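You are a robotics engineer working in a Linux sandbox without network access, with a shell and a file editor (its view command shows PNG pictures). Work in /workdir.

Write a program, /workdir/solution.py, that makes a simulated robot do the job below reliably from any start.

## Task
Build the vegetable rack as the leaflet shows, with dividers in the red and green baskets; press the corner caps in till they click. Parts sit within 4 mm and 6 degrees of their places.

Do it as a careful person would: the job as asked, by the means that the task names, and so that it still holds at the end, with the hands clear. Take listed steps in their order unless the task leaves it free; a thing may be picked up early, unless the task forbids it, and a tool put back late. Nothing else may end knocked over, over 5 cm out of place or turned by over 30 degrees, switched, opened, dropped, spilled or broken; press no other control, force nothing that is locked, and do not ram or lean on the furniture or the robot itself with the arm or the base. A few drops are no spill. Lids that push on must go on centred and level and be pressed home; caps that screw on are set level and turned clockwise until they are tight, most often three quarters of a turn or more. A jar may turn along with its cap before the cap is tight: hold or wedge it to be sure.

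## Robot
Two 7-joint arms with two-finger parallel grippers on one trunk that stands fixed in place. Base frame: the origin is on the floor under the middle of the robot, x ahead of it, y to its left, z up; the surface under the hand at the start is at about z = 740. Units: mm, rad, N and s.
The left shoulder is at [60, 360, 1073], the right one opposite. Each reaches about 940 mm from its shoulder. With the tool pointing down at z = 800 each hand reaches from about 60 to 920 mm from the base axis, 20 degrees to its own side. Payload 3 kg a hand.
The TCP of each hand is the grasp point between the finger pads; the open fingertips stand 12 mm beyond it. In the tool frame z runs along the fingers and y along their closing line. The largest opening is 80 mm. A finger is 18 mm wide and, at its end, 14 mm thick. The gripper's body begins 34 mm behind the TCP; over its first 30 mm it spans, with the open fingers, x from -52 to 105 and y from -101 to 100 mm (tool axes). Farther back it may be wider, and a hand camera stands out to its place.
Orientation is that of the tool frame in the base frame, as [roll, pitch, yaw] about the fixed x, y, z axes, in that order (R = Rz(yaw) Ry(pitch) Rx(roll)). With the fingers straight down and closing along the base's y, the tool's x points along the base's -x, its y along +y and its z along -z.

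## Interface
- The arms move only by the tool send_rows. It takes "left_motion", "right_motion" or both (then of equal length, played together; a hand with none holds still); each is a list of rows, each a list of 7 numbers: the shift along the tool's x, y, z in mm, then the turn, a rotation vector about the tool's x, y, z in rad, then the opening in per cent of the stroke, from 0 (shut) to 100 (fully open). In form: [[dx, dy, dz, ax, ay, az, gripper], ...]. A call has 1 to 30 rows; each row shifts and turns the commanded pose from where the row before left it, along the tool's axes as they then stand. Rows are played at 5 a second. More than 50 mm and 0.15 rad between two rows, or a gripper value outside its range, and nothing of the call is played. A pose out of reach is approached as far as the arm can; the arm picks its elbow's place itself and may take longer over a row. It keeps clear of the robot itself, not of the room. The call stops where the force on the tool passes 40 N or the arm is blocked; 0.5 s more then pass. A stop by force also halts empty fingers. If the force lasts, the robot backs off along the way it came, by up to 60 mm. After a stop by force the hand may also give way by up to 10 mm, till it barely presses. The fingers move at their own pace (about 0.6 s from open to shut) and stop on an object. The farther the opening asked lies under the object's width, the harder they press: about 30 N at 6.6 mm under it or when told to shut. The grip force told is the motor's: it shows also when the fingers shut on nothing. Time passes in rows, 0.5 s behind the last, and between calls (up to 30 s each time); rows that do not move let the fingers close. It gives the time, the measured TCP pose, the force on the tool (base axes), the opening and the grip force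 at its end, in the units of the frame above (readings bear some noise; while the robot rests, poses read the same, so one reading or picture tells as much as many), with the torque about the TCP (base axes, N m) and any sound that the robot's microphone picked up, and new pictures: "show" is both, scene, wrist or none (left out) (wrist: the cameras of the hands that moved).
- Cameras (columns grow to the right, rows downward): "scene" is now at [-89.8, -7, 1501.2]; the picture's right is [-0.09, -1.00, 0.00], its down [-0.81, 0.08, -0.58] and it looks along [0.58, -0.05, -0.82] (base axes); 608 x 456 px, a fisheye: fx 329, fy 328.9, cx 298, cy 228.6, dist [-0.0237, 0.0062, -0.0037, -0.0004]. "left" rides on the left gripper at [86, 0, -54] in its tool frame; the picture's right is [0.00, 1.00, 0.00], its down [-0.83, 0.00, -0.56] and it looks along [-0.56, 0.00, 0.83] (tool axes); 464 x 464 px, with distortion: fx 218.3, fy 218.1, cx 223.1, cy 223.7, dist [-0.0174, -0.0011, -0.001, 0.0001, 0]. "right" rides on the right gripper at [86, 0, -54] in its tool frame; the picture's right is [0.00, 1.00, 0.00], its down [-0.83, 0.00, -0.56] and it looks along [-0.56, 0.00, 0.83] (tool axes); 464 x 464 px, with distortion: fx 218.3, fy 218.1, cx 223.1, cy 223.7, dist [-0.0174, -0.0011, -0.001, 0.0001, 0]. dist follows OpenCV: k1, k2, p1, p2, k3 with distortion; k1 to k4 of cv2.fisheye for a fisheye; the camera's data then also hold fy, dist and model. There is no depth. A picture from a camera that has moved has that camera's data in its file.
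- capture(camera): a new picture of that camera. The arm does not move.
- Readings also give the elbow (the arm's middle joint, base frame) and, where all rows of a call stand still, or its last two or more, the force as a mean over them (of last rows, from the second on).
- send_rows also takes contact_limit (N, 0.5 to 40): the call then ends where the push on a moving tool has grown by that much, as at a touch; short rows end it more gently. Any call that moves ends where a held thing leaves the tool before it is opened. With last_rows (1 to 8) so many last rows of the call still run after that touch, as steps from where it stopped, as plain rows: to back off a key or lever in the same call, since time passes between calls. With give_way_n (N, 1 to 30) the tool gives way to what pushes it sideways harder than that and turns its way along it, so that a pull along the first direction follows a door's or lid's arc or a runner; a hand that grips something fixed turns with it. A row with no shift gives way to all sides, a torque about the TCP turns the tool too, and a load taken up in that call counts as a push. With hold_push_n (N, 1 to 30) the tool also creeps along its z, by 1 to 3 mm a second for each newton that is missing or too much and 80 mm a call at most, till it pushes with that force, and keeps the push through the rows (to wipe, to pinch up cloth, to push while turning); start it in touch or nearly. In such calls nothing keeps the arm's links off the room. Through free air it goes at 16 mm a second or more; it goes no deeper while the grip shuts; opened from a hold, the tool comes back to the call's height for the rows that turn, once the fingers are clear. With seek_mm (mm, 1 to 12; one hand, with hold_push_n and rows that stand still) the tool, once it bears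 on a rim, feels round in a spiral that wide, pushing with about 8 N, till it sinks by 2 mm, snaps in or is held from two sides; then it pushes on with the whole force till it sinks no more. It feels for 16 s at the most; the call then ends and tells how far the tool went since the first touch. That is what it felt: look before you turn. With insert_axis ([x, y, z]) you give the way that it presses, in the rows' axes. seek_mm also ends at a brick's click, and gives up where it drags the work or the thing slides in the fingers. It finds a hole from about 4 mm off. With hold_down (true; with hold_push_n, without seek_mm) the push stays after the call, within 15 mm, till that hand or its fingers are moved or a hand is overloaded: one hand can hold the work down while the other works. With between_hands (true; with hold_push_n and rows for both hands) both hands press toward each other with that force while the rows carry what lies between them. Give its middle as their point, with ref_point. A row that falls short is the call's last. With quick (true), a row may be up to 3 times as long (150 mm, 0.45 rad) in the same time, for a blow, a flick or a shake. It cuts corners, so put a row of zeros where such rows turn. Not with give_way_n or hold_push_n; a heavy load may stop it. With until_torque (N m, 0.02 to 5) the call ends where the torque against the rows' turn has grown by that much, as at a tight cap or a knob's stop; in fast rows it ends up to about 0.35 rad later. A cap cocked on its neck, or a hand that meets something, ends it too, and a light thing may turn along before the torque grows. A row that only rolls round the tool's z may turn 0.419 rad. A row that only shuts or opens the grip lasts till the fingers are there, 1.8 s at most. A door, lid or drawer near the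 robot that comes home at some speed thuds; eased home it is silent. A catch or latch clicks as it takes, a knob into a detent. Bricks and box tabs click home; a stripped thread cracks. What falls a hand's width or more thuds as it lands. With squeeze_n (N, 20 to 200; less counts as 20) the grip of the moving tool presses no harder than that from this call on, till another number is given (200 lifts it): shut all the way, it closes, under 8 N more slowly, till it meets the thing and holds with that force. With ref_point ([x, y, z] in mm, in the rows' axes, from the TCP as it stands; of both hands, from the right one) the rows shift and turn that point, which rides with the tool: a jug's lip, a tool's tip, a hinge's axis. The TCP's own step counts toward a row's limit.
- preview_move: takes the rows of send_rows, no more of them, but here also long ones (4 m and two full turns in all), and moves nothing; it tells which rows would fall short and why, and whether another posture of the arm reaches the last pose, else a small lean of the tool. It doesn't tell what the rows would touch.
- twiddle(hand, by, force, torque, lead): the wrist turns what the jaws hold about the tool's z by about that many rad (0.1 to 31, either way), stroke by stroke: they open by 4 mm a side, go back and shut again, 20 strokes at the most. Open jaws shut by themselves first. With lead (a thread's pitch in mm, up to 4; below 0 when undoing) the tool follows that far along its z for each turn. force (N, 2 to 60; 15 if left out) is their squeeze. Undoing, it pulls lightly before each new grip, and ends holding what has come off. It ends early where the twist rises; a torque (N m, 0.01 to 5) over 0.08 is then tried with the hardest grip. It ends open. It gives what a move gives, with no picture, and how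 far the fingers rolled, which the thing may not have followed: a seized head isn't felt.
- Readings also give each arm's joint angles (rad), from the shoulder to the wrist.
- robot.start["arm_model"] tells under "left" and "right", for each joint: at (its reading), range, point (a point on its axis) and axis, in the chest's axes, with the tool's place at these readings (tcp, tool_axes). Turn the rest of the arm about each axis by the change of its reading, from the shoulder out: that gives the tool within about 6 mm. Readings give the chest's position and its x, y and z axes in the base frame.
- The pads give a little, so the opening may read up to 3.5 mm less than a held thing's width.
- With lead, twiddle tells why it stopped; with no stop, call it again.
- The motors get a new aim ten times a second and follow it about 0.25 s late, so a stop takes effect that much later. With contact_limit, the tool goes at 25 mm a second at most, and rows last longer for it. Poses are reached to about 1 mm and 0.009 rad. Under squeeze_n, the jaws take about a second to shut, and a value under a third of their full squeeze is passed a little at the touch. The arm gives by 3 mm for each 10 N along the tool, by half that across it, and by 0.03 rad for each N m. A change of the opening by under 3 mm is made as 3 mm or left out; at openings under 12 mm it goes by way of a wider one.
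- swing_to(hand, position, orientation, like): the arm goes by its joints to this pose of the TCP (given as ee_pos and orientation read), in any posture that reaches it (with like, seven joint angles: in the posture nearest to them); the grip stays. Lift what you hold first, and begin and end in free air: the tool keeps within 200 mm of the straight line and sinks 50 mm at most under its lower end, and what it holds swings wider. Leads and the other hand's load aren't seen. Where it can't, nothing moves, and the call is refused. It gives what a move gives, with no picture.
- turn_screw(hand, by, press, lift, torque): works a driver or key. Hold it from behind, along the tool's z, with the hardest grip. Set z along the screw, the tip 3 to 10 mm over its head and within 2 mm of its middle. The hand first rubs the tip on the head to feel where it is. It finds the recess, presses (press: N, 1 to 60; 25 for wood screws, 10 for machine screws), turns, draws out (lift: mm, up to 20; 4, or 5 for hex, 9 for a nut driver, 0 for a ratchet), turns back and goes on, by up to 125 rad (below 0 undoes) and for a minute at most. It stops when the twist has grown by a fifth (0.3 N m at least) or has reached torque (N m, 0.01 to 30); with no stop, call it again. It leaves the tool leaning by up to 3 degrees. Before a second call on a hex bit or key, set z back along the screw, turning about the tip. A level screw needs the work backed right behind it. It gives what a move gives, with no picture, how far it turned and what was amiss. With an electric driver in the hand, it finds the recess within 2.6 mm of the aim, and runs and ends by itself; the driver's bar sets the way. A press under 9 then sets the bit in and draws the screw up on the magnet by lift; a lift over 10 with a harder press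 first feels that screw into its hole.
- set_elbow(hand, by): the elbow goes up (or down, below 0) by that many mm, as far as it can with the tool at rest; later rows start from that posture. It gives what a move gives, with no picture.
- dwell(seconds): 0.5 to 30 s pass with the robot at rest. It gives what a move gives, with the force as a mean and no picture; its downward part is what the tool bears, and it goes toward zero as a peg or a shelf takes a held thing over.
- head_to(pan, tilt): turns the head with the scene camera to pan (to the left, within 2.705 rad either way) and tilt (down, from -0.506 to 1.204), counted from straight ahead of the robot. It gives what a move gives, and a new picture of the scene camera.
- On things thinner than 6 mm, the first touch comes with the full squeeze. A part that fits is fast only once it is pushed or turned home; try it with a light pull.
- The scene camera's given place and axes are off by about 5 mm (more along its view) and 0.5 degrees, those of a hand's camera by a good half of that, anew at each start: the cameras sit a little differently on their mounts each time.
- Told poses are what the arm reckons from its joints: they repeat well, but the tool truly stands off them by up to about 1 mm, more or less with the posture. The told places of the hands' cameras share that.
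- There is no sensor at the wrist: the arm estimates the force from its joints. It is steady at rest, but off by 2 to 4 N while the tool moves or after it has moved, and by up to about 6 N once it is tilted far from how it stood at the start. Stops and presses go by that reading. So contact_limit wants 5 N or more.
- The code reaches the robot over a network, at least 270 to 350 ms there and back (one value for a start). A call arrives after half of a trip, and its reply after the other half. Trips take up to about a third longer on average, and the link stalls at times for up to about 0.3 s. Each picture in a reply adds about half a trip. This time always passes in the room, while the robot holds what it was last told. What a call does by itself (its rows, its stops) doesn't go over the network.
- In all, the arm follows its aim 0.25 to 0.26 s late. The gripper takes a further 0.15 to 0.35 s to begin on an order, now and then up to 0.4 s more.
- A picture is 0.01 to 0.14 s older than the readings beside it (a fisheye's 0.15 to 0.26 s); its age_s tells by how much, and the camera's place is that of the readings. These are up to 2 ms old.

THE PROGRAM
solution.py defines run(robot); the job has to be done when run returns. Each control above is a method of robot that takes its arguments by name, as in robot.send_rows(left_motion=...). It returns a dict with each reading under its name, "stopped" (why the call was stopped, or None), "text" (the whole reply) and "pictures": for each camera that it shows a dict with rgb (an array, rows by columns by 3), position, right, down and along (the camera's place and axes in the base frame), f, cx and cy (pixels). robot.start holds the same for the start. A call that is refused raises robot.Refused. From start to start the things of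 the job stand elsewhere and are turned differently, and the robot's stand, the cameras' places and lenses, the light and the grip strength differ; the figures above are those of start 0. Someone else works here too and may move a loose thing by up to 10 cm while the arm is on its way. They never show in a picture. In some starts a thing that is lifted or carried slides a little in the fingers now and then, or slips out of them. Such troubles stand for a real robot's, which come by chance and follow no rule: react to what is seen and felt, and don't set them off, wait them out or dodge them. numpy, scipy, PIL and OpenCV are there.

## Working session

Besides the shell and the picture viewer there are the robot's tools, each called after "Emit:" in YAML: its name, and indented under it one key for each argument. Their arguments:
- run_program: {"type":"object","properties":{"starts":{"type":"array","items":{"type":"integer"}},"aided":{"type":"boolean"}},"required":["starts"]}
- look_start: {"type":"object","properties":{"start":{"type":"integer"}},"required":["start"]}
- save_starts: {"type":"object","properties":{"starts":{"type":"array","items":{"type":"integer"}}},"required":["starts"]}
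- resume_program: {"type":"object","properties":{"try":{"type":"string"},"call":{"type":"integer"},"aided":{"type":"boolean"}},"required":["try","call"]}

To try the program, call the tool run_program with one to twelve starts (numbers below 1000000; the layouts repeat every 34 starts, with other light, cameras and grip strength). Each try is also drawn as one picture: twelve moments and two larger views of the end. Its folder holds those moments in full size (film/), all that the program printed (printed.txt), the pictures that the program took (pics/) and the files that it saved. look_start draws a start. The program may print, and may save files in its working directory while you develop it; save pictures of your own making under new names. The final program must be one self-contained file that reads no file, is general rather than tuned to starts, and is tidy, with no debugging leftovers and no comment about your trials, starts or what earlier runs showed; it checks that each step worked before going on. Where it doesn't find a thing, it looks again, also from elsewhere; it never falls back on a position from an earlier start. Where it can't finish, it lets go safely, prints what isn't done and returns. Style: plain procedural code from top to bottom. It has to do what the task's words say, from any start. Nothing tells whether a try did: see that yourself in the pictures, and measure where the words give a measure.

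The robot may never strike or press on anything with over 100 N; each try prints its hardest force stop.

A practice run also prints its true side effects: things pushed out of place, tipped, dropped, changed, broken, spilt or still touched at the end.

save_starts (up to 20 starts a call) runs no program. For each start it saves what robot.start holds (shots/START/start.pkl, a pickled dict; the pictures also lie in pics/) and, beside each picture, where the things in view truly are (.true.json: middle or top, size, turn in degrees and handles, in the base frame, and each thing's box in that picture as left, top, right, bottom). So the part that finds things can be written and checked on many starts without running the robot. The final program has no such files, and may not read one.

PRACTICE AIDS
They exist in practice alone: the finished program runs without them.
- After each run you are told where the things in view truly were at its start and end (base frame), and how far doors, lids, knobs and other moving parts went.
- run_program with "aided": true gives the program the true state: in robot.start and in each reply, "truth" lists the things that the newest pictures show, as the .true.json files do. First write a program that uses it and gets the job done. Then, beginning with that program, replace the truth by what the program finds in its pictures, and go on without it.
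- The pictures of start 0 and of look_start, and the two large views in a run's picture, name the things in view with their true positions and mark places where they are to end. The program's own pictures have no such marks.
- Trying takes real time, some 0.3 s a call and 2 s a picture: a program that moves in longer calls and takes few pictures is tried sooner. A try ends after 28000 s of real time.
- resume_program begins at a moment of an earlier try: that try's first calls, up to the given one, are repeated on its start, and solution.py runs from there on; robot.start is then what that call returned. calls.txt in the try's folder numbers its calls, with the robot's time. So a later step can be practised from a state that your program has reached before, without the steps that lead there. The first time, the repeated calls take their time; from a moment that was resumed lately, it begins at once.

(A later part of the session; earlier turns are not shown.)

```bash
cd /workdir/dev; cat a_shapes.py b_vision.py
```

```text
"""Build the vegetable rack: dividers, posts, baskets and caps in the leaflet's order.

Poses are 4x4 matrices in the base frame (mm, rad). Every part is found by matching a
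model of its edges to the pictures, and looked at again before it is gripped, while it
is held over its place, and after it has been let go.
"""
import contextlib
import itertools
import re

import cv2
import numpy as np
from scipy.ndimage import maximum_filter1d
from scipy.optimize import least_squares
from scipy.spatial.transform import Rotation

# ---------------------------------------------------------------- the kit's measures

TABLE = 740.0
BOARD = 752.0
HOLDER_TOP = 772.0
RING_TOP = 767.5
RED_RIM = 810.0
RACK_TOP = 1047.0
BASKET_HEIGHT = 50.0
BASKET_FLOOR = 46.0
WALL = (111.2, 66.2)
SOCKETS = [(sx * 103.0, sy * 58.0) for sx in (-1, 1) for sy in (-1, 1)]
SLOTS = (-36.3, 36.3)
POST_BODY = 60.0
DIVIDER_HALF = (63.5, 2.0, 28.0)
POST_PROFILE = [(0, -48), (5, -48), (7.4, -44), (7.4, -30), (11, -30),
                (11, 30), (7.4, 30), (7.4, 44), (5, 48), (0, 48)]
CAP_PROFILE = [(0, -12), (4.8, -12), (7, -8.5), (7, 0), (12.5, 0), (12.5, 10), (9.7, 15), (0, 15)]
BASKETS = ("red", "yellow", "green")
KIT = dict(red=1, yellow=1, green=1, divider=4, post=8, cap=4)
NAMES = {kind: kind + " basket" * (kind in BASKETS) for kind in KIT}

X, Y, Z = np.eye(3)


# ---------------------------------------------------------------- poses

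def pose(position=(0, 0, 0), turn=(0, 0, 0)):
    T = np.eye(4)
    T[:3, :3] = Rotation.from_rotvec(np.array(turn, float)).as_matrix()
    T[:3, 3] = position
    return T


def inverse(T):
    out = np.eye(4)
    out[:3, :3] = T[:3, :3].T
    out[:3, 3] = -T[:3, 3] @ T[:3, :3]
    return out


def apply(T, points):
    return np.asarray(points, float) @ T[:3, :3].T + T[:3, 3]


def shifted(T, by):
    return pose(by) @ T


def turn_of(T):
    return Rotation.from_matrix(T[:3, :3]).as_rotvec()


def unit(v):
    return v / np.maximum(np.linalg.norm(v, axis=-1, keepdims=True), 1e-9)


def distance(A, B):
    return np.linalg.norm(A[:3, 3] - B[:3, 3])


def heading(T):
    return np.arctan2(T[1, 0], T[0, 0])


def grid(*axes):
    return np.array(list(itertools.product(*axes)), float)


def span(reach, step):
    count = int(round(reach / step))
    return np.arange(-count, count + 1) * step


def box(x0, x1, y0, y1, z0, z1):
    return np.sort(np.array([[x0, y0, z0], [x1, y1, z1]], float), axis=0)


def box_points(corners, step):
    """Points on the faces of a box."""
    points = grid(*[np.linspace(a, b, int((b - a) / step) + 2) for a, b in corners.T])
    return points[np.isclose(points[:, None], corners).any(axis=(1, 2))]


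# ---------------------------------------------------------------- shapes
# An edge sample is (point, normal of one face, normal of the other, is it on the outline).
# It shows where just one of its faces looks at the camera; a crease always shows.

def crease(point, face, outward):
    return point, face + 0.01 * outward, -face + 0.01 * outward, False


def lathe_edges(profile, centre=(0, 0, 0), facets=32, step=6.0):
    profile = np.array(profile, float)
    runs = np.diff(profile, axis=0)
    slopes = unit(runs[:, ::-1] * [1, -1])
    edges = []
    for angle in np.arange(facets) * 2 * np.pi / facets:
        out, left, right = [np.array([np.cos(angle + d), np.sin(angle + d), 0])
                            for d in (0, np.pi / facets, -np.pi / facets)]
        for k, (run, (nr, nz)) in enumerate(zip(runs, slopes)):
            count = int(np.ceil(abs(run[1]) / step))
            for r, z in profile[k] + run * (np.arange(count)[:, None] + 0.5) / max(count, 1):
                edges.append((centre + r * out + z * Z, nr * left + nz * Z, nr * right + nz * Z, True))
            if k and runs[k - 1, 0] * run[1] > runs[k - 1, 1] * run[0]:
                (r, z), (pr, pz) = profile[k], slopes[k - 1]
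                edges.append((centre + r * out + z * Z, pr * out + pz * Z, nr * out + nz * Z, True))
    return edges


def circle_creases(radius, centre, inward=False, count=24):
    outs = [np.array([np.cos(a), np.sin(a), 0]) for a in np.arange(count) * 2 * np.pi / count]
    return [crease(centre + radius * out, Z, -out if inward else out) for out in outs]


def make_shape(edges, boxes, cloud):
    points, first, second, outline = (np.array(column) for column in zip(*edges))
    return dict(points=points, first=first, second=second, outline=outline, boxes=np.array(boxes),
                cloud=np.unique(np.round(cloud), axis=0), radius=np.linalg.norm(points, axis=1).max())


def lathe_shape(profile, creases=()):
    boxes = [box(-0.7 * r0, 0.7 * r0, -0.7 * r0, 0.7 * r0, z0, z1)
             for (r0, z0), (r1, z1) in zip(profile, profile[1:]) if r0 == r1]
    cloud = [edge[0] for edge in lathe_edges(profile, facets=12, step=8.0)]
    return make_shape(lathe_edges(profile) + list(creases), boxes, cloud)


def divider_shape():
    half = np.array(DIVIDER_HALF)
    edges = []
    for along, a, b in ((0, 1, 2), (2, 0, 1), (1, 2, 0)):
        stations = span(half[along] - 4, 5.0) if along != 1 else span(0.8, 0.4)
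        for sa, sb, s in grid((-1, 1), (-1, 1), stations):
            na, nb = sa * np.eye(3)[a], sb * np.eye(3)[b]
            point = s * np.eye(3)[along] + (half[a] - 0.1) * na + (half[b] - 0.1) * nb
            edges.append((point, na, nb, True))
            if along == 1:
                edges += [crease(point, na, nb)] * 2
    solid = np.array([-half, half])
    return make_shape(edges, [solid * [0.99, 0.8, 0.98]], box_points(solid, 8.0))


def basket_shape():
    """The origin is in the middle of the rim, x runs along the long walls."""
    low = -BASKET_HEIGHT
    edges, boxes = [], [box(-110, 110, -65, 65, low + 0.5, -BASKET_FLOOR - 0.5)]
    for x, y in SOCKETS:
        centre = np.array([x, y, 0])
        tube = lathe_edges([(0, low), (12, low), (12, 0), (0, 0)], centre, step=12.0)
        edges += [edge for edge in tube if ((edge[0] - centre)[:2] * np.sign([x, y])).max() > 9]
        edges += circle_creases(8.9, centre, inward=True) + circle_creases(11.9, centre)
        boxes.append(box(x - 8.4, x + 8.4, y - 8.4, y + 8.4, low + 0.5, -1))
    for s in (-1, 1):
        for out, along, middle, reach in ((s * X, Y, WALL[0], 42), (s * Y, X, WALL[1], 84)):
            for station in span(reach, 7.0):
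                top = middle * out + station * along
                edges += [(top + 1.7 * out, Z, out, True), (top + 1.7 * out + low * Z, -Z, out, True),
                          crease(top + 1.7 * out, Z, out), crease(top - 1.7 * out, Z, -out)]
            ends = [(middle + d) * out + d * (reach + 6) * along for d in (-1, 1)]
            boxes.append(np.sort([ends[0] + (low + 0.5) * Z, ends[1] - Z], axis=0))
    for i, j in grid(range(-7, 8), range(-3, 4)):
        for side in (X, -X, Y, -Y):
            edges.append((np.array([12 * i, 12.57 * j, -BASKET_FLOOR]) + side * [2.9, 3.1, 0], Z, -side, False))
    cloud = [box_points(solid, 9.0) for solid in boxes] + [[edge[0] for edge in edges if not edge[3]]]
    return make_shape(edges, boxes, np.vstack(cloud))


SHAPES = dict.fromkeys(BASKETS, basket_shape())
SHAPES["post"] = lathe_shape(POST_PROFILE, circle_creases(11, 30 * Z))
SHAPES["cap"] = lathe_shape(CAP_PROFILE, circle_creases(9.7, 15 * Z, count=40))
SHAPES["divider"] = divider_shape()


def finger_boxes(width):
    gap = width / 2
    tiers = ((9, 0, 14, -8, 12), (10, 8, 22, -20, -8), (11, 13, 29, -34, -20))
    return [box(-half, half, s * (gap + inner), s * (gap + outer), z0, z1)
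            for half, inner, outer, z0, z1 in tiers for s in (-1, 1)]


HOLDERS = dict(post=box(-11, 11, -11, 11, -48, -31), divider=box(-67, 67, -6, 6, -28, -8))
HAND_BOXES = [box(-18, 18, -101, 101, -100, -34), box(-24, 24, -101, 101, -100, -44),
              box(-53, 70, -18, 18, -95, -62), box(-53, -24, -18, 18, -90, -44),
              box(68, 106, -18, 18, -85, -46), box(-45, 45, -45, 45, -290, -80),
              box(-75, 45, -75, 75, -155, -105)]


# ---------------------------------------------------------------- pictures

# For each kind: the step that counts as a clear outline, and weights on log red, green, blue and 1.
# The least of these sums sets the kind off from its surroundings.
CONTRAST = dict(red=(0.3, [(1, -1, 0, 0)]), yellow=(0.2, [(-1.4, 2, -0.6, 0)]), green=(0.25, [(-1, 1, 0, 0)]),
                divider=(0.4, [(-1, 0, 1, 0)]), wood=(0.3, [(1, 0, -1, 0)]),
                post=(0.22, [(-0.5, 0, 1, 0), (1, -0.5, 0, 0.1), (1, 0, -0.5, 0.2)]),
                cap=(0.26, [(-1, 0, 0.7, 0), (0.7, -1, 0, 0.15), (0.7, 0, -1, 0.3)]))


def make_view(picture, mount=np.eye(4), tool=None, width=0.0, top=RED_RIM):
    """A picture with its camera's pose, the pixels that the hand hides, and how high the rack stands."""
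    camera = np.eye(4)
    axes = np.column_stack([picture["right"], picture["down"], picture["along"]])
    camera[:3, :3] = Rotation.from_matrix(axes).as_matrix()
    camera[:3, 3] = picture["position"]
    rgb = picture["rgb"].astype(np.float32)
    if tool is not None:
        hand_grey = np.median(rgb[-35:-8, 100:-100], axis=(0, 1)) + 10
        rgb *= np.clip(hand_grey.mean() / hand_grey, 0.87, 1.15)
    view = dict(rgb=rgb, log=np.log(rgb + 10), glare=picture["rgb"][..., :2].min(-1) > 243,
                camera=camera @ mount, tool=tool, top=top, layers={},
                f=np.array([picture["f"], picture["fy"]]), centre=np.array([picture["cx"], picture["cy"]]),
                dist=np.array(picture["dist"], float), fisheye=picture["model"] == "fisheye")
    clear = np.zeros(rgb.shape[:2], np.uint8)
    clear[3:-3, 3:-3] = 1
    if tool is not None:
        for solid in finger_boxes(width):
            corners = project(view, apply(tool, grid(*solid.T)))
            cv2.fillConvexPoly(clear, cv2.convexHull(np.round(corners).astype(np.int32)), 0)
        clear[int(project(view, apply(tool, [17, 0, -34]))[1]):] = 0
    view["clear"] = cv2.erode(clear, np.ones((5, 5), np.uint8)).astype(np.float32)
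    return view


def project(view, points):
    x, y, z = np.moveaxis(apply(inverse(view["camera"]), points), -1, 0)
    k = view["dist"]
    if view["fisheye"]:
        r = np.hypot(x, y) + 1e-9
        angle = np.arctan2(r, z)
        scale = angle * np.polyval([k[3], k[2], k[1], k[0], 1], angle ** 2) / r
        u, v = x * scale, y * scale
    else:
        z = np.maximum(z, 0.4 * np.hypot(x, y) + 1e-6)
        x, y = x / z, y / z
        r2 = x * x + y * y
        scale = np.polyval([k[4], k[1], k[0], 1], r2)
        u = x * scale + 2 * k[2] * x * y + k[3] * (r2 + 2 * x * x)
        v = y * scale + 2 * k[3] * x * y + k[2] * (r2 + 2 * y * y)
    return np.stack([u, v], axis=-1) * view["f"] + view["centre"]


def sample(image, pixels):
    """The image's values at these pixels, zero outside it."""
    flat = pixels.reshape(-1, 2).astype(np.float32)
    padded = np.resize(flat, (len(flat) // 1000 + 1, 1000, 2))
    values = cv2.remap(image, padded, None, cv2.INTER_LINEAR)
    return values.reshape(-1, *image.shape[2:])[:len(flat)].reshape(pixels.shape[:-1] + image.shape[2:])


def layers(view, kind):
    """For one kind: its contrast channel, the pixels that have its colour, and those that may be its body."""
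    if kind not in view["layers"]:
        smooth = cv2.GaussianBlur(view["rgb"], (0, 0), 0.7)
        hue, sat, value = np.moveaxis(cv2.cvtColor(smooth / 255, cv2.COLOR_RGB2HSV), -1, 0)
        wood = (hue > 16) & (hue < 42) & (sat > 0.2) & (value > 0.15)
        wood_hue, wood_value = (np.median(hue[wood]), np.median(value[wood])) if wood.sum() > 500 else (30, 0.5)
        red, green, blue = np.moveaxis(np.log(smooth + 10), -1, 0)
        grey = (abs(green - (red + blue) / 2) < 0.13) & (abs(red - blue) < 0.28)
        mask = dict(red=((hue < 13) | (hue > 340)) & (sat > 0.3),
                    yellow=(hue > wood_hue + 7) & (hue < 75) & (sat > 0.3) | view["glare"],
                    green=(hue > 85) & (hue < 160) & (sat > 0.27),
                    divider=(hue > 195) & (hue < 255) & (sat > 0.2),
                    post=grey & (value > 0.6 * wood_value), wood=wood,
                    cap=grey & (value < 1.1 * wood_value) | (value < 0.45 * wood_value) & (sat < 0.6))[kind]
        step, weights = CONTRAST[kind]
        channel = cv2.transform(view["log"], np.float32(weights) / step).reshape(*mask.shape, -1).min(-1)
        body = mask = mask.astype(np.float32)
        if kind in BASKETS:
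            body = cv2.morphologyEx(mask, cv2.MORPH_CLOSE, np.ones((7, 7)))
        elif kind in ("post", "cap"):
            far, near = (view["f"][0] / max(view["camera"][2, 3] - level, 90) for level in (RED_RIM, view["top"]))
            blurred = cv2.GaussianBlur(channel, (0, 0), 1.6 * far)
            body = mask * (cv2.morphologyEx(blurred, cv2.MORPH_TOPHAT, np.ones((int(40 * near),) * 2)) > 0.55)
        view["layers"] = {kind: (channel, mask, body)}
    return view["layers"][kind]


# ---------------------------------------------------------------- matching shapes to pictures

def contours(view, kind, poses, chosen):
    """Of the chosen edge samples, those that show at each pose: pose number, sample, point, normal."""
    shape = SHAPES[kind]
    points, first, second = shape["points"][chosen], shape["first"][chosen], shape["second"][chosen]
    eyes = np.einsum("kji,kj->ki", poses[:, :3, :3], view["camera"][:3, 3] - poses[:, :3, 3])
    a = (points * first).sum(1) - eyes @ first.T
    b = (points * second).sum(1) - eyes @ second.T
    k, i = np.nonzero(a * b < 0)
    normals = unit(first[i] * abs(b[k, i])[:, None] + second[i] * abs(a[k, i])[:, None])
    turns, origins = poses[k, :3, :3], poses[k, :3, 3]
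    points, normals = np.einsum("kij,kj->ki", turns, points[i]) + origins, np.einsum("kij,kj->ki", turns, normals)
    bare = (kind not in HOLDERS) | (origins[:, 2] < HOLDER_TOP) | (points[:, 2] > HOLDER_TOP)
    return k[bare], chosen[i[bare]], points[bare], normals[bare]


def hidden(view, points, kind, T, grow, behind=0.0):
    """Which points a part at T hides from the camera; with behind, also those that it stands behind."""
    local = inverse(T)
    start = apply(local, points)[:, None]
    way = apply(local, view["camera"][:3, 3]) - start + 1e-9
    boxes = SHAPES[kind]["boxes"]
    a, b = (boxes[:, 0] - grow - start) / way, (boxes[:, 1] + grow - start) / way
    enter, leave = np.minimum(a, b).max(-1), np.maximum(a, b).min(-1)
    return ((enter < leave) & (leave > -behind) & (enter < 1)).any(1)


def unhidden(view, points, others):
    """Which points lie in the picture and are hidden neither by the hand nor by the other parts."""
    shown = sample(view["clear"], project(view, points)) > 0.99
    if len(others) and shown.any():
        eye = view["camera"][:3, 3]
        middles = np.array([other["pose"][:3, 3] for other in others]) - eye
        radii = np.array([SHAPES[other["kind"]]["radius"] for other in others]) + 3
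        close = (middles ** 2).sum(1)[:, None] - (middles @ unit(points - eye).T) ** 2 < radii[:, None] ** 2
        for n in np.flatnonzero((close & shown).any(1)):
            test = close[n] & shown
            shown[test] = ~hidden(view, points[test], others[n]["kind"], others[n]["pose"], 3.0)
    return shown


def colour_step(view, kind, inner, outer):
    """How much each pair of pixels looks like the inside and the outside of this kind of part."""
    channel, mask, _ = layers(view, kind)
    step = np.clip(sample(channel, inner) - sample(channel, outer), -0.5, 1)
    return np.minimum(step, step * sample(mask, inner))


def any_step(view, kind, inner, outer):
    return np.tanh(np.linalg.norm(sample(view["log"], inner) - sample(view["log"], outer), axis=-1) / 0.3)


def shape_scores(views, kind, poses, evidence, slack, others=(), stride=1):
    """For each pose, the share of its edges that the views bear out to within slack (mm)."""
    chosen = np.flatnonzero(SHAPES[kind]["outline"] | (evidence is any_step))[::stride]
    total, seen, drawn = np.zeros((3, len(poses)))
    for view, first in itertools.product(views, range(0, len(poses), 400)):
        k, _, points, normals = contours(view, kind, poses[first:first + 400], chosen)
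        inner, outer = project(view, points - slack * normals), project(view, points + slack * normals)
        shown = unhidden(view, points, others) & (sample(view["clear"], outer) > 0.5)
        total += np.bincount(k + first, shown * evidence(view, kind, inner, outer), len(poses))
        seen += np.bincount(k + first, shown, len(poses))
        drawn += np.bincount(k + first, None, len(poses))
    return total / np.maximum(seen, drawn / len(views) * min(0.45 * len(views) - 0.15, 1.2) + 1)


def edge_offsets(view, kind, T, window, others):
    """The shape's visible edge samples, how many pixels off the picture's edges lie, and their clarity."""
    shape = SHAPES[kind]
    _, i, points, normals = contours(view, kind, T[None], np.arange(len(shape["points"])))
    shown = unhidden(view, points, others) & ~hidden(view, points + 0.3 * normals, kind, T, 0.0)
    shown &= ~(shape["outline"][i] & hidden(view, points + normals, kind, T, 0.0, 1.0))
    i, points, normals = i[shown], points[shown], normals[shown]
    gain = np.minimum(view["f"][0] / np.linalg.norm(points - view["camera"][:3, 3], axis=1), 1.5)
    steps = span(window + 0.75, 0.25)
    pixels = project(view, points[:, None] + normals[:, None] * (steps / gain[:, None])[..., None])
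    colour, channel = sample(view["rgb"], pixels), sample(layers(view, kind)[0], pixels)
    strength = np.linalg.norm(colour[:, 6:] - colour[:, :-6], axis=2) / (colour.mean((1, 2))[:, None] + 40)
    reversed_outline = shape["outline"][i, None] & (channel[:, 6:] - channel[:, :-6] > 0.1)
    strength[reversed_outline] *= 0.3
    steps = steps[3:-3]
    peak = np.zeros_like(strength)
    peak[:, 1:-1] = strength[:, 1:-1] * (strength[:, 1:-1] >= np.maximum(strength[:, 2:], strength[:, :-2]))
    best = (peak * np.exp(-0.5 * (steps / window) ** 2)).argmax(1)
    near = np.maximum(strength - 0.7 * peak[np.arange(len(best)), best][:, None], 0) \
        * (abs(steps - steps[best][:, None]) <= 1)
    offsets = (near * steps).sum(1) / (near.sum(1) + 1e-9)
    clarity = np.clip(peak[np.arange(len(best)), best] / 0.08 - 0.6, 0, 1)
    return points, normals * gain[:, None], gain * shape["outline"][i], offsets, clarity


def varied(T, moves, axes):
    """T shifted along and turned about the given axes by each of the moves."""
    poses = np.tile(T, (len(moves), 1, 1))
    poses[:, :3, :3] = Rotation.from_rotvec(moves[:, 3:] @ axes.T).as_matrix() @ T[:3, :3]
    poses[:, :3, 3] += moves[:, :3] @ axes.T
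    return poses


def refine(views, kind, T, freedom, others, axes):
    """Fit the pose to the pictures' edges. Returns it and the share of edge samples that agree.

    A seventh unknown lets the whole outline swell a little, as blur and glare make it do.
    """
    stiffness, gone = np.append(freedom, 0.3) ** -2.0, np.zeros(7)
    for window in (3, 2.5, 2, 1.5, 1.5):
        points, normals, swell, offsets, clarity = (
            np.concatenate(column) for column in zip(*[edge_offsets(v, kind, T, window, others) for v in views]))
        rows = np.column_stack([normals @ axes, np.cross(points - T[:3, 3], normals) @ axes, swell])
        step = np.zeros(7)
        for scale in (window, window / 2, window / 3):
            weights = clarity / (1 + ((offsets - rows @ step) / scale) ** 2) ** 2 / (0.5 + window / 2) ** 2
            step = np.linalg.solve((rows.T * weights) @ rows + np.diag(stiffness),
                                   (rows.T * weights) @ offsets - gone * stiffness)
        T = varied(T, step[None, :6], axes)[0]
        gone[:6] += step[:6]
    return T, (clarity * np.exp(-((offsets - rows @ step) / 1.2) ** 2)).sum() / max(len(offsets), 40)


def fit(views, kind, guess, freedom, others=(), axes=np.eye(3)):
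    """The best pose near the guess, and its quality. Freedom: how far off it may be along and about the axes."""
    freedom = np.array(freedom, float)
    lever = np.repeat([1, SHAPES[kind]["radius"]], 3)
    cloud = apply(guess, SHAPES[kind]["cloud"][::5])
    views = sorted(views, key=lambda view: -unhidden(view, cloud, others).sum())[:4]

    def merit(result):
        move = np.array([result[0][:3, 3] - guess[:3, 3], turn_of(result[0] @ inverse(guess))]) @ axes
        return result[1] - 0.03 * np.log1p(np.sum((4 * move.ravel() / freedom) ** 2))

    best = refine(views, kind, guess, freedom / 4, others, axes)
    for evidence, step, slack in ((colour_step, 2.5, 2.0), (any_step, 1.5, 1.0)):
        moves = grid(*[span(reach, step) if reach > 2.5 else [0] for reach in freedom * lever])
        poses = varied(best[0], moves / lever, axes)
        stride = 3 if len(poses) > 3000 or kind in BASKETS else 1
        scores = shape_scores(views, kind, poses, evidence, slack, others, stride)
        for _ in range(min(4, len(poses))):
            top = scores.argmax()
            best = max(best, refine(views, kind, poses[top], freedom / 4, others, axes), key=merit)
            scores[abs(moves - moves[top]).max(1) < 3] = -1
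    return best


def calibrate(views, fits):
    """From one basket's apparent pose in several views: the camera's true mount, and the basket's pose."""
    corners = grid((-100, 100), (-60, 60), (-BASKET_HEIGHT, 0))
    level = pose([*fits[0][:2, 3], RED_RIM], heading(fits[0]) * Z)
    doubt = np.array([3, 3, 3, 0.006, 0.006, 0.006, 10, 10, 0.1, 0.0003, 0.0003, 0.1])

    def misfit(change):
        mount, basket = pose(*change[:6].reshape(2, 3)), level @ pose(*change[6:].reshape(2, 3))
        errors = [project(dict(view, camera=view["camera"] @ mount), apply(basket, corners))
                  - project(view, apply(T, corners)) for view, T in zip(views, fits)]
        return np.append(errors, change / doubt)

    change = least_squares(misfit, np.zeros(12), x_scale=doubt).x
    return pose(*change[:6].reshape(2, 3)), level @ pose(*change[6:].reshape(2, 3))


# ---------------------------------------------------------------- finding parts

def turned_round(T, period, step):
    return [pose(turn=yaw * Z) @ T for yaw in np.arange(0, period - 1e-6, step)]


SPINS = turned_round(np.eye(4), 2 * np.pi, np.pi / 12)
HALF_TURNS = turned_round(np.eye(4), 2 * np.pi, np.pi)

# The ways in which each kind can rest on a level surface, and points well inside its body.
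RESTS = dict.fromkeys(BASKETS, [turned_round(pose(BASKET_HEIGHT * Z), np.pi, np.pi / 60)])
RESTS["red"] = [turned_round(pose((RED_RIM - BOARD) * Z), np.pi, np.pi / 60)]
RESTS["post"] = [[pose(48 * Z)], turned_round(pose(11 * Z, np.pi / 2 * Y), np.pi, np.pi / 30)]
RESTS["divider"] = [turned_round(pose(28 * Z), np.pi, np.pi / 60),
                    turned_round(pose(2 * Z, np.pi / 2 * X), np.pi, np.pi / 60)]
RESTS["cap"] = [[pose(12 * Z)], turned_round(pose(11 * Z, 1.08 * Y), 2 * np.pi, np.pi / 8),
                turned_round(pose(12.5 * Z, np.pi / 2 * Y), 2 * np.pi, np.pi / 8), [pose(15 * Z, np.pi * Y)]]
PROBES = dict.fromkeys(BASKETS, grid((-90, 90), (-45, 45), [-25]))
PROBES.update(post=grid([0], [0], (-20, 36)), divider=grid((-50, 50), [0], [15]), cap=grid([0], [0], [9]))


def quality_of(match):
    return match[1]


def on_colour(views, kind, points):
    """Which points have the kind's colour in a good share of the views that take them in, and not just in one."""
    votes, seen = np.zeros((2, len(points)))
    for view in views:
        pixels = project(view, points)
        shown = sample(view["clear"], pixels) > 0.99
        seen += shown
        votes += shown * (sample(layers(view, kind)[2], pixels) > 0.5)
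    return votes >= np.maximum(0.4 * seen, min(len(views), 2))


def detect(views, kind, area, levels, others, count):
    """The best matches for this kind resting in the area (x0, x1, y0, y1), as (pose, quality)."""
    step = 5.0 if kind in BASKETS else 3.0
    spots = grid(np.arange(*area[:2], step), np.arange(*area[2:], step), levels)
    poses = [np.empty((0, 4, 4))]
    for rests in RESTS[kind]:
        coloured = spots[on_colour(views, kind, spots + rests[0][:3, 3])]
        for rest in rests:
            kept = coloured
            for probe in apply(rest, PROBES[kind]):
                kept = kept[on_colour(views, kind, kept + probe)]
            poses.append(varied(rest, np.hstack([kept, 0 * kept]), np.eye(3)))
    poses = np.concatenate(poses)
    scores = shape_scores(views, kind, poses, colour_step, 0.7 * step, others, 3)
    found = []
    while len(poses) and scores.max() > 0.2 and len(found) < count + 2:
        near = np.linalg.norm(poses[:, :3, 3] - poses[scores.argmax(), :3, 3], axis=1) < 24
        ranked = np.flatnonzero(near)[np.argsort(-scores[near])]
        rivals = ranked[np.sort(np.unique(poses[ranked, 2, 2:].round(1), axis=0, return_index=True)[1])[:3]]
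        choices = [settle(views, kind, poses[n], step, others) for n in rivals if scores[n] > 0.7 * scores.max()]
        if kind in BASKETS:
            T, quality = polish(views, kind, poses[rivals[0]], others)
            choices.append((T, quality - 0.05))
        found.append(max(choices, key=quality_of))
        scores[near] = 0
    return sorted(found, key=quality_of, reverse=True)[:count]


def rated(views, kind, T, agreement, others):
    """The pose with a quality that counts both its edges and its colour."""
    weights = (0.62, 0.3) if kind in BASKETS else (0.5, 0.5)
    return T, np.dot(weights, [agreement, shape_scores(views, kind, T[None], colour_step, 2.0, others)[0]])


def settle(views, kind, guess, reach, others):
    """Fit a part that may have shifted and turned on a level surface."""
    spins = kind in ("post", "cap") and abs(guess[2, 2]) > 0.99
    turn = 1e-3 if spins else min(reach, 6) / SHAPES[kind]["radius"]
    return rated(views, kind, *fit(views, kind, guess, [reach, reach, 1.5, 0.01, 0.01, turn], others), others)


def polish(views, kind, T, others):
    """Fit all six freedoms from a rough guess, in ever finer steps."""
    lever = np.repeat([1, SHAPES[kind]["radius"] / 1.5], 3)
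    chance = np.random.default_rng(0)
    for slack in (5, 4, 4, 3, 3, 2, 2):
        moves = chance.normal(size=(250, 6)) * np.linspace(0, slack, 250)[:, None]
        poses = varied(T, moves / lever, np.eye(3))
        T = poses[shape_scores(views, kind, poses, colour_step, slack, others, 3).argmax()]
    for _ in range(2):
        T, agreement = refine(views, kind, T, 2 / lever, others, np.eye(3))
    return rated(views, kind, T, agreement, others)


def blanked(view, parts):
    """The view with these parts blanked out."""
    clear = view["clear"].copy()
    for part in parts:
        pixels = project(view, apply(part["pose"], SHAPES[part["kind"]]["cloud"]))
        outline = cv2.convexHull(np.round(pixels).astype(np.int32))
        cv2.fillConvexPoly(clear, outline, 0)
        cv2.polylines(clear, [outline], True, 0, 4)
    return dict(view, clear=clear)


def detect_tumbled(views, kind, area, top, others, guesses):
    """The best matches for this kind lying any way up in the area, no higher than top, or near the guesses."""
    spots = grid(np.arange(*area[:2], 5.0), np.arange(*area[2:], 5.0), np.arange(TABLE, top, 5.0))
    spots = spots[on_colour(views, kind, spots)]
    if len(spots):
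        chance, count = np.random.default_rng(0), 300000
        spots, turns = chance.choice(spots, count), Rotation.from_quat(chance.normal(size=(count, 4)))
        kept = np.arange(count)
        for probe in PROBES[kind]:
            kept = kept[on_colour(views, kind, spots[kept] + turns.apply(probe)[kept])]
        poses = varied(np.eye(4), np.hstack([spots, turns.as_rotvec()])[kept], np.eye(3))
        corners = np.vstack([grid(*solid.T) for solid in SHAPES[kind]["boxes"][:3]])
        poses = poses[poses[:, 2, 3] + (poses[:, 2, :3] @ corners.T).min(1) > TABLE - 5][:15000]
        scores = shape_scores(views, kind, poses, colour_step, 5.0, others, 3)
        guesses = [*guesses, *poses[np.argsort(-scores)[:10]]]
    matches = [polish(views, kind, T, others) for T in guesses]
    return [(T, quality - 0.05) for T, quality in matches]
```

```bash
cd /workdir/dev; cat c_arms.py d_survey.py
```

```text
# ---------------------------------------------------------------- the arms' geometry

SIDES = dict(left=1, right=-1)
DOWN = pose(turn=np.pi * Y)
EASY_STRETCH = 700.0
PARKED = [-0.85, -0.45, 0, 2.33, 0, 1.27, -0.35]
HAND_CLOUD = np.vstack([box_points(solid, 14.0) for solid in HAND_BOXES])


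def shoulder(hand):
    return np.array([60.0, SIDES[hand] * 360.0, 1073.0])


def hanging(position, yaw=0.0, lean=0.0):
    """A pose with the fingers pointing down, or leaning towards the camera's side."""
    return pose(position, yaw * Z) @ pose(turn=lean * Y) @ DOWN


def finger_cloud(width):
    return np.vstack([box_points(solid, 4.0) for solid in finger_boxes(width)])


def wrist_centres(hand, poses):
    axis = poses[:, :3, 2]
    flange = poses[:, :3, 3] - 207 * axis
    back = shoulder(hand) - flange
    return flange + 88 * unit(back - (back * axis).sum(1, keepdims=True) * axis)


def stretch(hand, poses):
    return np.linalg.norm(wrist_centres(hand, poses) - shoulder(hand), axis=1)


def forearm_points(hand, poses):
    """Points along the forearm's axis, with the elbow up."""
    wrists, length = wrist_centres(hand, poses), stretch(hand, poses)[:, None]
    back = (shoulder(hand) - wrists) / length
    cosine = np.clip((length ** 2 + 393 ** 2 - 327 ** 2) / (2 * 393 * length), -1, 1)
    along = cosine * back + np.sqrt(1 - cosine ** 2) * unit(Z - back * back[:, 2:])
    return wrists[:, None] + along[:, None] * np.arange(0, 300, 60)[:, None]


def about_shoulder(hand, poses):
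    """Poses as radius, bearing, height, the last joint's roll and the tool's lean (two numbers)."""
    x, y, _ = (poses[:, :3, 3] - shoulder(hand)).T
    bearing = np.arctan2(y, x)
    turns = Rotation.from_rotvec(-bearing[:, None] * Z) * Rotation.from_matrix(poses[:, :3, :3])
    axis = turns.apply(Z)
    lean = unit(np.cross(-Z, axis)) * np.arccos(np.clip(-axis[:, 2:], -1, 1))
    ahead = (Rotation.from_rotvec(-lean) * turns).apply(-X)
    roll = (SIDES[hand] * np.arctan2(ahead[:, 1], ahead[:, 0]) + 3.93) % (2 * np.pi) - 3.93
    return np.column_stack([np.hypot(x, y), bearing, poses[:, 2, 3], roll, lean[:, :2]])


def arc(hand, start, goal, widest):
    """Poses from start to goal round the shoulder, within a radius, rolling the way that the last joint can."""
    a, b = about_shoulder(hand, np.array([start, goal]))
    corners = [a, np.append(min(a[0], widest), a[1:]), np.append(min(b[0], widest), b[1:]), b]
    stations = [a]
    for a, b in zip(corners, corners[1:]):
        length = np.linalg.norm((b - a) * [1, max(a[0], b[0]), 1, 280, 280, 280])
        stations += list(np.linspace(a, b, int(np.ceil(length / 38)) + 1)[1:])
    return np.array([pose(shoulder(hand) * [1, 1, 0], bearing * Z) @ pose([radius, 0, z], [*lean, 0])
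                     @ hanging([0, 0, 0], SIDES[hand] * roll) for radius, bearing, z, roll, *lean in stations])


def within_reach(hand, T, pivot):
    """T, leaned about the pivot just enough to be easy for the arm."""
    axis = unit(np.cross(Z, T[:3, 3] - shoulder(hand)))
    poses = np.array([pose(pivot, lean * axis) @ shifted(T, -np.array(pivot))
                      for lean in sorted(span(0.7, 0.05), key=abs)])
    return poses[np.maximum(abs(stretch(hand, poses) - 475), 205).argmin()]


# ---------------------------------------------------------------- keeping clear

MAP_CORNER, MAP_SIZE, MAP_CELL = np.array([0, -800]), (600, 800), 2.0


def map_cells(points):
    cells = np.round((points[..., :2] - MAP_CORNER) / MAP_CELL).astype(int)
    return tuple(np.moveaxis(np.clip(cells, 0, np.array(MAP_SIZE) - 1), -1, 0))


def add_to_map(heights, points):
    np.maximum.at(heights, map_cells(points), points[:, 2])


def rims(cell):
    """The heights of the rack's baskets so far."""
    return [part["pose"][2, 3] for part in cell["parts"] if part["fitted"] and part["kind"] in BASKETS]


def relief(cell, skip=None):
    """A map of how high the things on the table stand, and a hand that waits to pass something on."""
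    heights = cell["fixtures"].copy()
    if cell["waiting"]:
        cloud = np.vstack([HAND_CLOUD, finger_cloud(jaw_width(cell, cell["waiting"]))])
        add_to_map(heights, apply(tool_pose(cell, cell["waiting"]), cloud))
    for part in cell["parts"]:
        if part is not skip:
            add_to_map(heights, apply(part["pose"], SHAPES[part["kind"]]["cloud"]))
    return heights


def backdrop(view, centre):
    """A map of the pale things that rise behind the board: the leaflet and the wall."""
    points = np.column_stack([grid(*map(range, MAP_SIZE)) * MAP_CELL + MAP_CORNER, np.full(np.prod(MAP_SIZE), TABLE)])
    paleness = sample(layers(view, "post")[0], project(view, points))
    usual = np.median(paleness[np.linalg.norm(points[:, :2] - centre[:2], axis=1) < 300])
    pale = ((paleness > usual + 1.6) & (points[:, 0] > centre[0] + 80)).reshape(MAP_SIZE).astype(np.uint8)
    pale = cv2.morphologyEx(pale, cv2.MORPH_OPEN, np.ones((5, 5)))
    pale = np.maximum.accumulate(cv2.morphologyEx(pale, cv2.MORPH_CLOSE, np.ones((35, 35))), axis=0)
    return np.float32(pale * np.minimum(TABLE + 30 + 4 * MAP_CELL * np.cumsum(pale, axis=0), 1020))


def padded(heights, margin):
    """The map with everything on it grown by the margin."""
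    cells = max(round(margin / MAP_CELL), 1)
    square = np.ones((2 * int(0.42 * cells) + 1,) * 2)
    diamond = cv2.getStructuringElement(cv2.MORPH_CROSS, (3, 3))
    return cv2.dilate(cv2.dilate(heights, square), diamond, iterations=cells - int(0.42 * cells)) + margin


def rise_needed(heights, points):
    """How far each set of points has to rise to lie above the map."""
    return (heights[map_cells(points)] - points[..., 2]).max(1)


def carried(poses, cloud):
    return cloud @ poses[:, :3, :3].transpose(0, 2, 1) + poses[:, None, :3, 3]


def route(cell, hand, start, goal, load=None, held=None):
    """Poses from start to goal that keep the arm, and a load at its pose in the hand, above everything."""
    heights = np.maximum(relief(cell, load), RED_RIM) + cell["allowance"]
    near, far = padded(heights, 22), padded(heights, 85)
    cloud = [HAND_CLOUD, finger_cloud(50)]
    if load:
        cloud.append(apply(held, SHAPES[load["kind"]]["cloud"]))
    ways = []
    for widest in (2000, 760, 720, 680, 640, 600):
        poses = arc(hand, start, goal, widest)
        needed = poses[:, 2, 3] + np.maximum(rise_needed(near, carried(poses, np.vstack(cloud))),
                                             rise_needed(far, forearm_points(hand, poses)))
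        ridge = np.minimum(np.maximum.accumulate(needed), np.maximum.accumulate(needed[::-1])[::-1])
        poses[:, 2, 3] = np.maximum(poses[:, 2, 3], maximum_filter1d(ridge, 3))
        ways.append((stretch(hand, poses).max(), poses))
        if ways[-1][0] < EASY_STRETCH:
            break
    return [start, *min(ways, key=lambda way: round(way[0] / 3))[1], goal]


# ---------------------------------------------------------------- moving and looking

class Hitch(Exception):
    """A step went wrong in a way that calls for a fresh look and another try."""


class Failure(Exception):
    """The job can't be finished."""


def tool_pose(cell, hand):
    T = pose(cell["reading"][hand + "_ee_pos"])
    T[:3, :3] = Rotation.from_euler("xyz", cell["reading"][hand + "_orientation"]).as_matrix()
    return T


def jaw_width(cell, hand):
    return cell["reading"][hand + "_gripper_width"]


def rows_through(poses, opening, step=45.0, turn=0.145):
    rows = []
    for change in (inverse(A) @ B for A, B in zip(poses, poses[1:])):
        shift, spin = change[:3, 3], turn_of(change)
        count = int(np.ceil(max(np.linalg.norm(shift) / step, np.linalg.norm(spin) / turn) - 1e-3))
        rows += [[*Rotation.from_rotvec(-spin * k / count).apply(shift / count), *spin / count, opening / 0.8]
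                 for k in range(count)]
    return np.array(rows).tolist()


def play(cell, hand, rows, **options):
    """Play the rows. Returns whether they ended at a touch; anything else that stops them is a hitch."""
    for first in range(0, len(rows), 30):
        reading = cell["robot"].send_rows(**{hand + "_motion": rows[first:first + 30]}, show="none", **options)
        cell["reading"] = reading
        cell["clicks"] += len(re.findall("heard.*(snap|click)", reading["text"]))
        if "as much as was asked" in (reading["stopped"] or ""):
            return True
        if reading["stopped"] or "out of reach" in reading["text"]:
            raise Hitch(f"the {hand} arm stopped: {reading['stopped'] or 'out of reach'}")
    return False


def follow(cell, hand, poses, step=45.0, **options):
    return play(cell, hand, rows_through([tool_pose(cell, hand), *poses], cell["opening"][hand], step), **options)


def lift(cell, hand, by, step=45.0, **options):
    return follow(cell, hand, [shifted(tool_pose(cell, hand), by * Z)], step, **options)


def set_jaws(cell, hand, opening):
    if opening != cell["opening"][hand]:
        cell["opening"][hand] = opening
        play(cell, hand, [[0, 0, 0, 0, 0, 0, opening / 0.8]])


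def travel(cell, hand, goal):
    follow(cell, hand, route(cell, hand, tool_pose(cell, hand), goal))


def other_hand(hand):
    return "left" if hand == "right" else "right"


def park(cell, hand):
    """Take the arm to its side of the table, and straighten out its posture there."""
    spot = hanging([330, SIDES[hand] * 670, 1150], SIDES[hand] * 0.5)
    if distance(spot, tool_pose(cell, hand)) > 20:
        travel(cell, hand, spot)
    if np.abs(np.subtract(cell["reading"][hand + "_joint angles"], PARKED)[:3]).max() > 0.9:
        angles = Rotation.from_matrix(spot[:3, :3]).as_euler("xyz")
        with contextlib.suppress(cell["robot"].Refused):
            cell["reading"] = cell["robot"].swing_to(
                hand=hand, position=spot[:3, 3].tolist(), orientation=angles.tolist(), like=PARKED)


def make_room(cell, hand):
    """Get the other arm out of this one's way."""
    if not cell["waiting"]:
        park(cell, other_hand(hand))


def look(cell, camera):
    picture = cell["robot"].capture(camera=camera)["pictures"][camera]
    if camera == "scene":
        return make_view(picture)
    return make_view(picture, cell["mounts"][camera], tool_pose(cell, camera), jaw_width(cell, camera), max(rims(cell)))


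def look_from(cell, hand, T, target):
    """Go to the pose, or as near as is safe and easy while still facing the target, and take a picture."""
    make_room(cell, hand)
    cell["opening"][hand], start = 80, tool_pose(cell, hand)
    for _ in range(3):
        way = route(cell, hand, start, within_reach(hand, T, target))
        T = shifted(T, (way[-2] - way[-1])[:3, 3])
    follow(cell, hand, way[:-1])
    return look(cell, hand)


# ---------------------------------------------------------------- knowing where the parts are

SURE = 0.55
LIKELY = 0.4
CLEAR_MATCH = dict(dict.fromkeys(BASKETS, 0.58), divider=0.7, post=0.63, cap=0.68)


def parts_of(cell, kind):
    return [part for part in cell["parts"] if part["kind"] == kind]


def all_but(cell, part):
    return [other for other in cell["parts"] if other is not part]


def underside(kind, T):
    return apply(T, SHAPES[kind]["cloud"])[:, 2].min()


def around(centre, reach):
    return centre[0] - reach, centre[0] + reach, centre[1] - reach, centre[1] + reach


def plausible(cell, views, kind, T):
    """Whether a further part could lie at T: on the table or against something on it, neither sunk nor afloat."""
    if not is_new(cell, kind, T) or kind in BASKETS and T[2, 2] < 0:
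        return False
    cloud = apply(T, SHAPES[kind]["cloud"])
    if cloud[:, 2].min() > BOARD + 4:
        return rise_needed(padded(relief(cell), 5), cloud[None])[0] > 0
    rim = np.array([[*T[:2, 3], TABLE] + (SHAPES[kind]["radius"] + 12) * spin[:3, 0] for spin in SPINS])
    return cloud[:, 2].min() > TABLE - 4 and on_colour(views, "wood", rim).mean() > 0.25


def is_new(cell, kind, T):
    return all(distance(T, part["pose"]) > 15 for part in parts_of(cell, kind))


def missing(cell, kind):
    return KIT[kind] - len(parts_of(cell, kind))


def find(cell, views, kind, area, levels):
    """Add the parts of this kind that the views clearly show upright. Returns spots worth a closer look."""
    leads = []
    for T, quality in detect(views, kind, area, levels, cell["parts"], missing(cell, kind) + 1):
        log("FIND", kind, round(quality, 2), T[:3, 3], T[2, 2].round(2), plausible(cell, views, kind, T))
        if missing(cell, kind) and quality > LIKELY and plausible(cell, views, kind, T):
            if quality > CLEAR_MATCH[kind] and T[2, 2] > 0.98:
                cell["parts"].append(dict(kind=kind, pose=T, fitted=False, searched=False))
            else:
                leads.append(T[:3, 3])
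    return leads


def views_round(cell, centre):
    """Pictures of a spot from three sides."""
    hand = "left" if centre[1] > 0 else "right"
    bearing = np.arctan2(*(centre - shoulder(hand))[1::-1])
    return [look_from(cell, hand, pose(centre, (bearing + yaw) * Z) @ hanging([-45, 0, 170]), centre)
            for yaw in (-1.0, 0.0, 1.0)]


def best_match(cell, views, kind, spot, reach, guesses=()):
    """The best match for a further part of this kind within reach of the spot."""
    top, others = max(rims(cell)), cell["parts"]
    levels = {BOARD} if kind in BASKETS else {TABLE, BOARD, min(rims(cell)) - BASKET_FLOOR, top - BASKET_FLOOR,
                                              dict(divider=HOLDER_TOP, post=top - 18, cap=top - 12)[kind]}
    rest = [blanked(view, parts_of(cell, kind)) for view in views]
    matches = detect(rest, kind, around(spot, reach), list(levels), others, 2)
    matches += detect_tumbled(rest, kind, around(spot, reach), top + 130, others, guesses)
    log("NOTE search", kind, spot, [(round(q, 2), M[:3, 3], M[2, 2].round(2), plausible(cell, views, kind, M)) for M, q in sorted(matches, key=quality_of)[::-1][:3]])
    return max([(None, 0)] + [match for match in matches if plausible(cell, views, kind, match[0])], key=quality_of)


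def search(cell, kind, leads):
    """Find a missing part, looking first round the leads and then all over the table."""
    x, y = parts_of(cell, "red")[0]["pose"][:2, 3]
    spots = sorted(grid((x - 190, x + 20), (y + 290, y, y - 290)),
                   key=lambda spot: np.linalg.norm(spot - [*leads, (x, y)][0][:2]))
    heights, best = padded(relief(cell), 15), (None, SURE)
    for spot in [*leads, *spots]:
        spot = np.array([*spot[:2], np.clip(heights[map_cells(spot)] - 70, BOARD, max(rims(cell)))])
        T, quality = best_match(cell, views_round(cell, spot), kind, spot, 165)
        if quality > SURE and np.linalg.norm(T[:3, 3] - 20 * Z - spot) > 50:
            T, quality = best_match(cell, views_round(cell, T[:3, 3] - 20 * Z), kind, T[:3, 3], 50, [T])
        best = max(best, (T, quality), key=quality_of)
        if quality > CLEAR_MATCH[kind]:
            break
    if best[0] is None:
        raise Failure(f"a {NAMES[kind]} can't be found")
    log("NOTE found", kind, round(best[1], 2), best[0][:3, 3], best[0][2, 2].round(2), check(kind, best[0]))
    cell["parts"].append(dict(kind=kind, pose=best[0], fitted=False, searched=True))


def shift_rack(cell, basket, T):
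    """Note that this basket of the rack, and so all of the rack, stands at T."""
    turn = (heading(T) - heading(basket["pose"]) + np.pi / 2) % np.pi - np.pi / 2
    change = pose([*T[:2, 3], 0], turn * Z) @ pose(-basket["pose"][:3, 3] * [1, 1, 0])
    for part in cell["parts"]:
        if part["fitted"]:
            part["pose"] = change @ part["pose"]


def find_rack(cell):
    """Look again where the rack stands, by its top basket."""
    top = max((part for part in cell["parts"] if part["fitted"] and part["kind"] in BASKETS),
              key=lambda part: part["pose"][2, 3])
    centre, kind = top["pose"][:3, 3], top["kind"]
    views, others = views_round(cell, centre - 30 * Z), all_but(cell, top)
    matches = [settle(views, kind, top["pose"], 6, others)]
    if matches[0][1] < CLEAR_MATCH[kind] + 0.1:
        matches += detect(views, kind, around(centre, 130), [centre[2] - RESTS[kind][0][0][2, 3]], others, 1)
    T, quality = max(matches, key=quality_of)
    log("NOTE rack", round(quality, 2), T[:3, 3] - centre, check(kind, T))
    if quality < LIKELY:
        raise Failure("the rack doesn't stand as it should")
    shift_rack(cell, top, T)


def find_baskets(cell):
    """Rough places of the baskets, from the head's camera."""
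    for pan, tilt in ((0.0, 0.9), (0.15, 0.75), (-0.15, 1.05)):
        cell["reading"] = cell["robot"].head_to(pan=pan, tilt=tilt)
        scene = make_view(cell["reading"]["pictures"]["scene"])
        matches = [detect([scene], kind, (300, 950, -600, 600), [BOARD], (), 1) for kind in BASKETS]
        if matches[0]:
            cell["fixtures"] = backdrop(scene, matches[0][0][0][:3, 3])
            return [dict(kind=kind, pose=T, fitted=kind == "red", searched=False)
                    for kind, match in zip(BASKETS, matches) for T, _ in match]
    raise Failure("the red basket can't be found")


def calibrate_hand(cell, hand, red):
    """Look at the red basket from three sides to learn how this hand's camera sits. Returns the views."""
    side, views, fits = SIDES[hand], [], []
    for offset, yaw in (([-70, 50 * side, 210], 0), ([0, 0, 80], 0), ([0, 15 * side, 95], -side * np.pi / 2)):
        centre = red["pose"][:3, 3]
        views.append(look_from(cell, hand, hanging(centre + offset, yaw), centre))
        T, quality = fit(views[-1:], "red", red["pose"], [15, 15, 6, 0.015, 0.015, 0.04])
        if quality < SURE:
            T, quality = max([(T, quality), *detect(views[-1:], "red", around(centre, 130), [BOARD], (), 1)],
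                             key=quality_of)
        log("CAL", hand, round(quality, 2), T[:3, 3])
        if quality < LIKELY:
            raise Hitch("the red basket isn't where it seemed to be")
        red["pose"] = T
        fits.append(T)
    mount, red["pose"] = calibrate(views, fits)
    cell["mounts"][hand] = cell["mounts"][hand] @ mount
    return [dict(view, camera=view["camera"] @ mount) for view in views]


def survey(cell):
    """Find the kit's parts and their holders."""
    for hand in SIDES:
        park(cell, hand)
    cell["parts"] = find_baskets(cell)
    red, views = cell["parts"][0], []
    for hand, side in SIDES.items():
        views += calibrate_hand(cell, hand, red)
        for offset, lean in (([-200, 130 * side, 210], 0.3), ([-200, 330 * side, 210], 0.3), ([-110, 300 * side, 230], 0.1)):
            spot = red["pose"][:3, 3] + offset
            views.append(look_from(cell, hand, hanging(spot, 0, lean), spot - 270 * Z))
    x, y = red["pose"][:2, 3]
    areas = dict.fromkeys(list(KIT)[1:], (200, x + 150, y - 480, y + 480))
    areas.update({basket["kind"]: around(basket["pose"][:3, 3], 30) for basket in cell["parts"][1:]})
    cell["parts"] = [red]
    leads = {kind: find(cell, views, kind, area, [BOARD, TABLE] if kind == "cap" else [BOARD])
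             for kind, area in areas.items()}
    for kind, spots in leads.items():
        while missing(cell, kind):
            search(cell, kind, [spot for spot in spots if is_new(cell, kind, pose(spot))])
    cell["holders"] = [dict(part) for part in cell["parts"] if part["kind"] in HOLDERS and abs(part["pose"][2, 2]) > 0.98]
    for holder in cell["holders"]:
        upright = pose(holder["pose"][:3, 3], heading(holder["pose"]) * Z)
        add_to_map(cell["fixtures"], apply(upright, box_points(HOLDERS[holder["kind"]], 2.0)))
```

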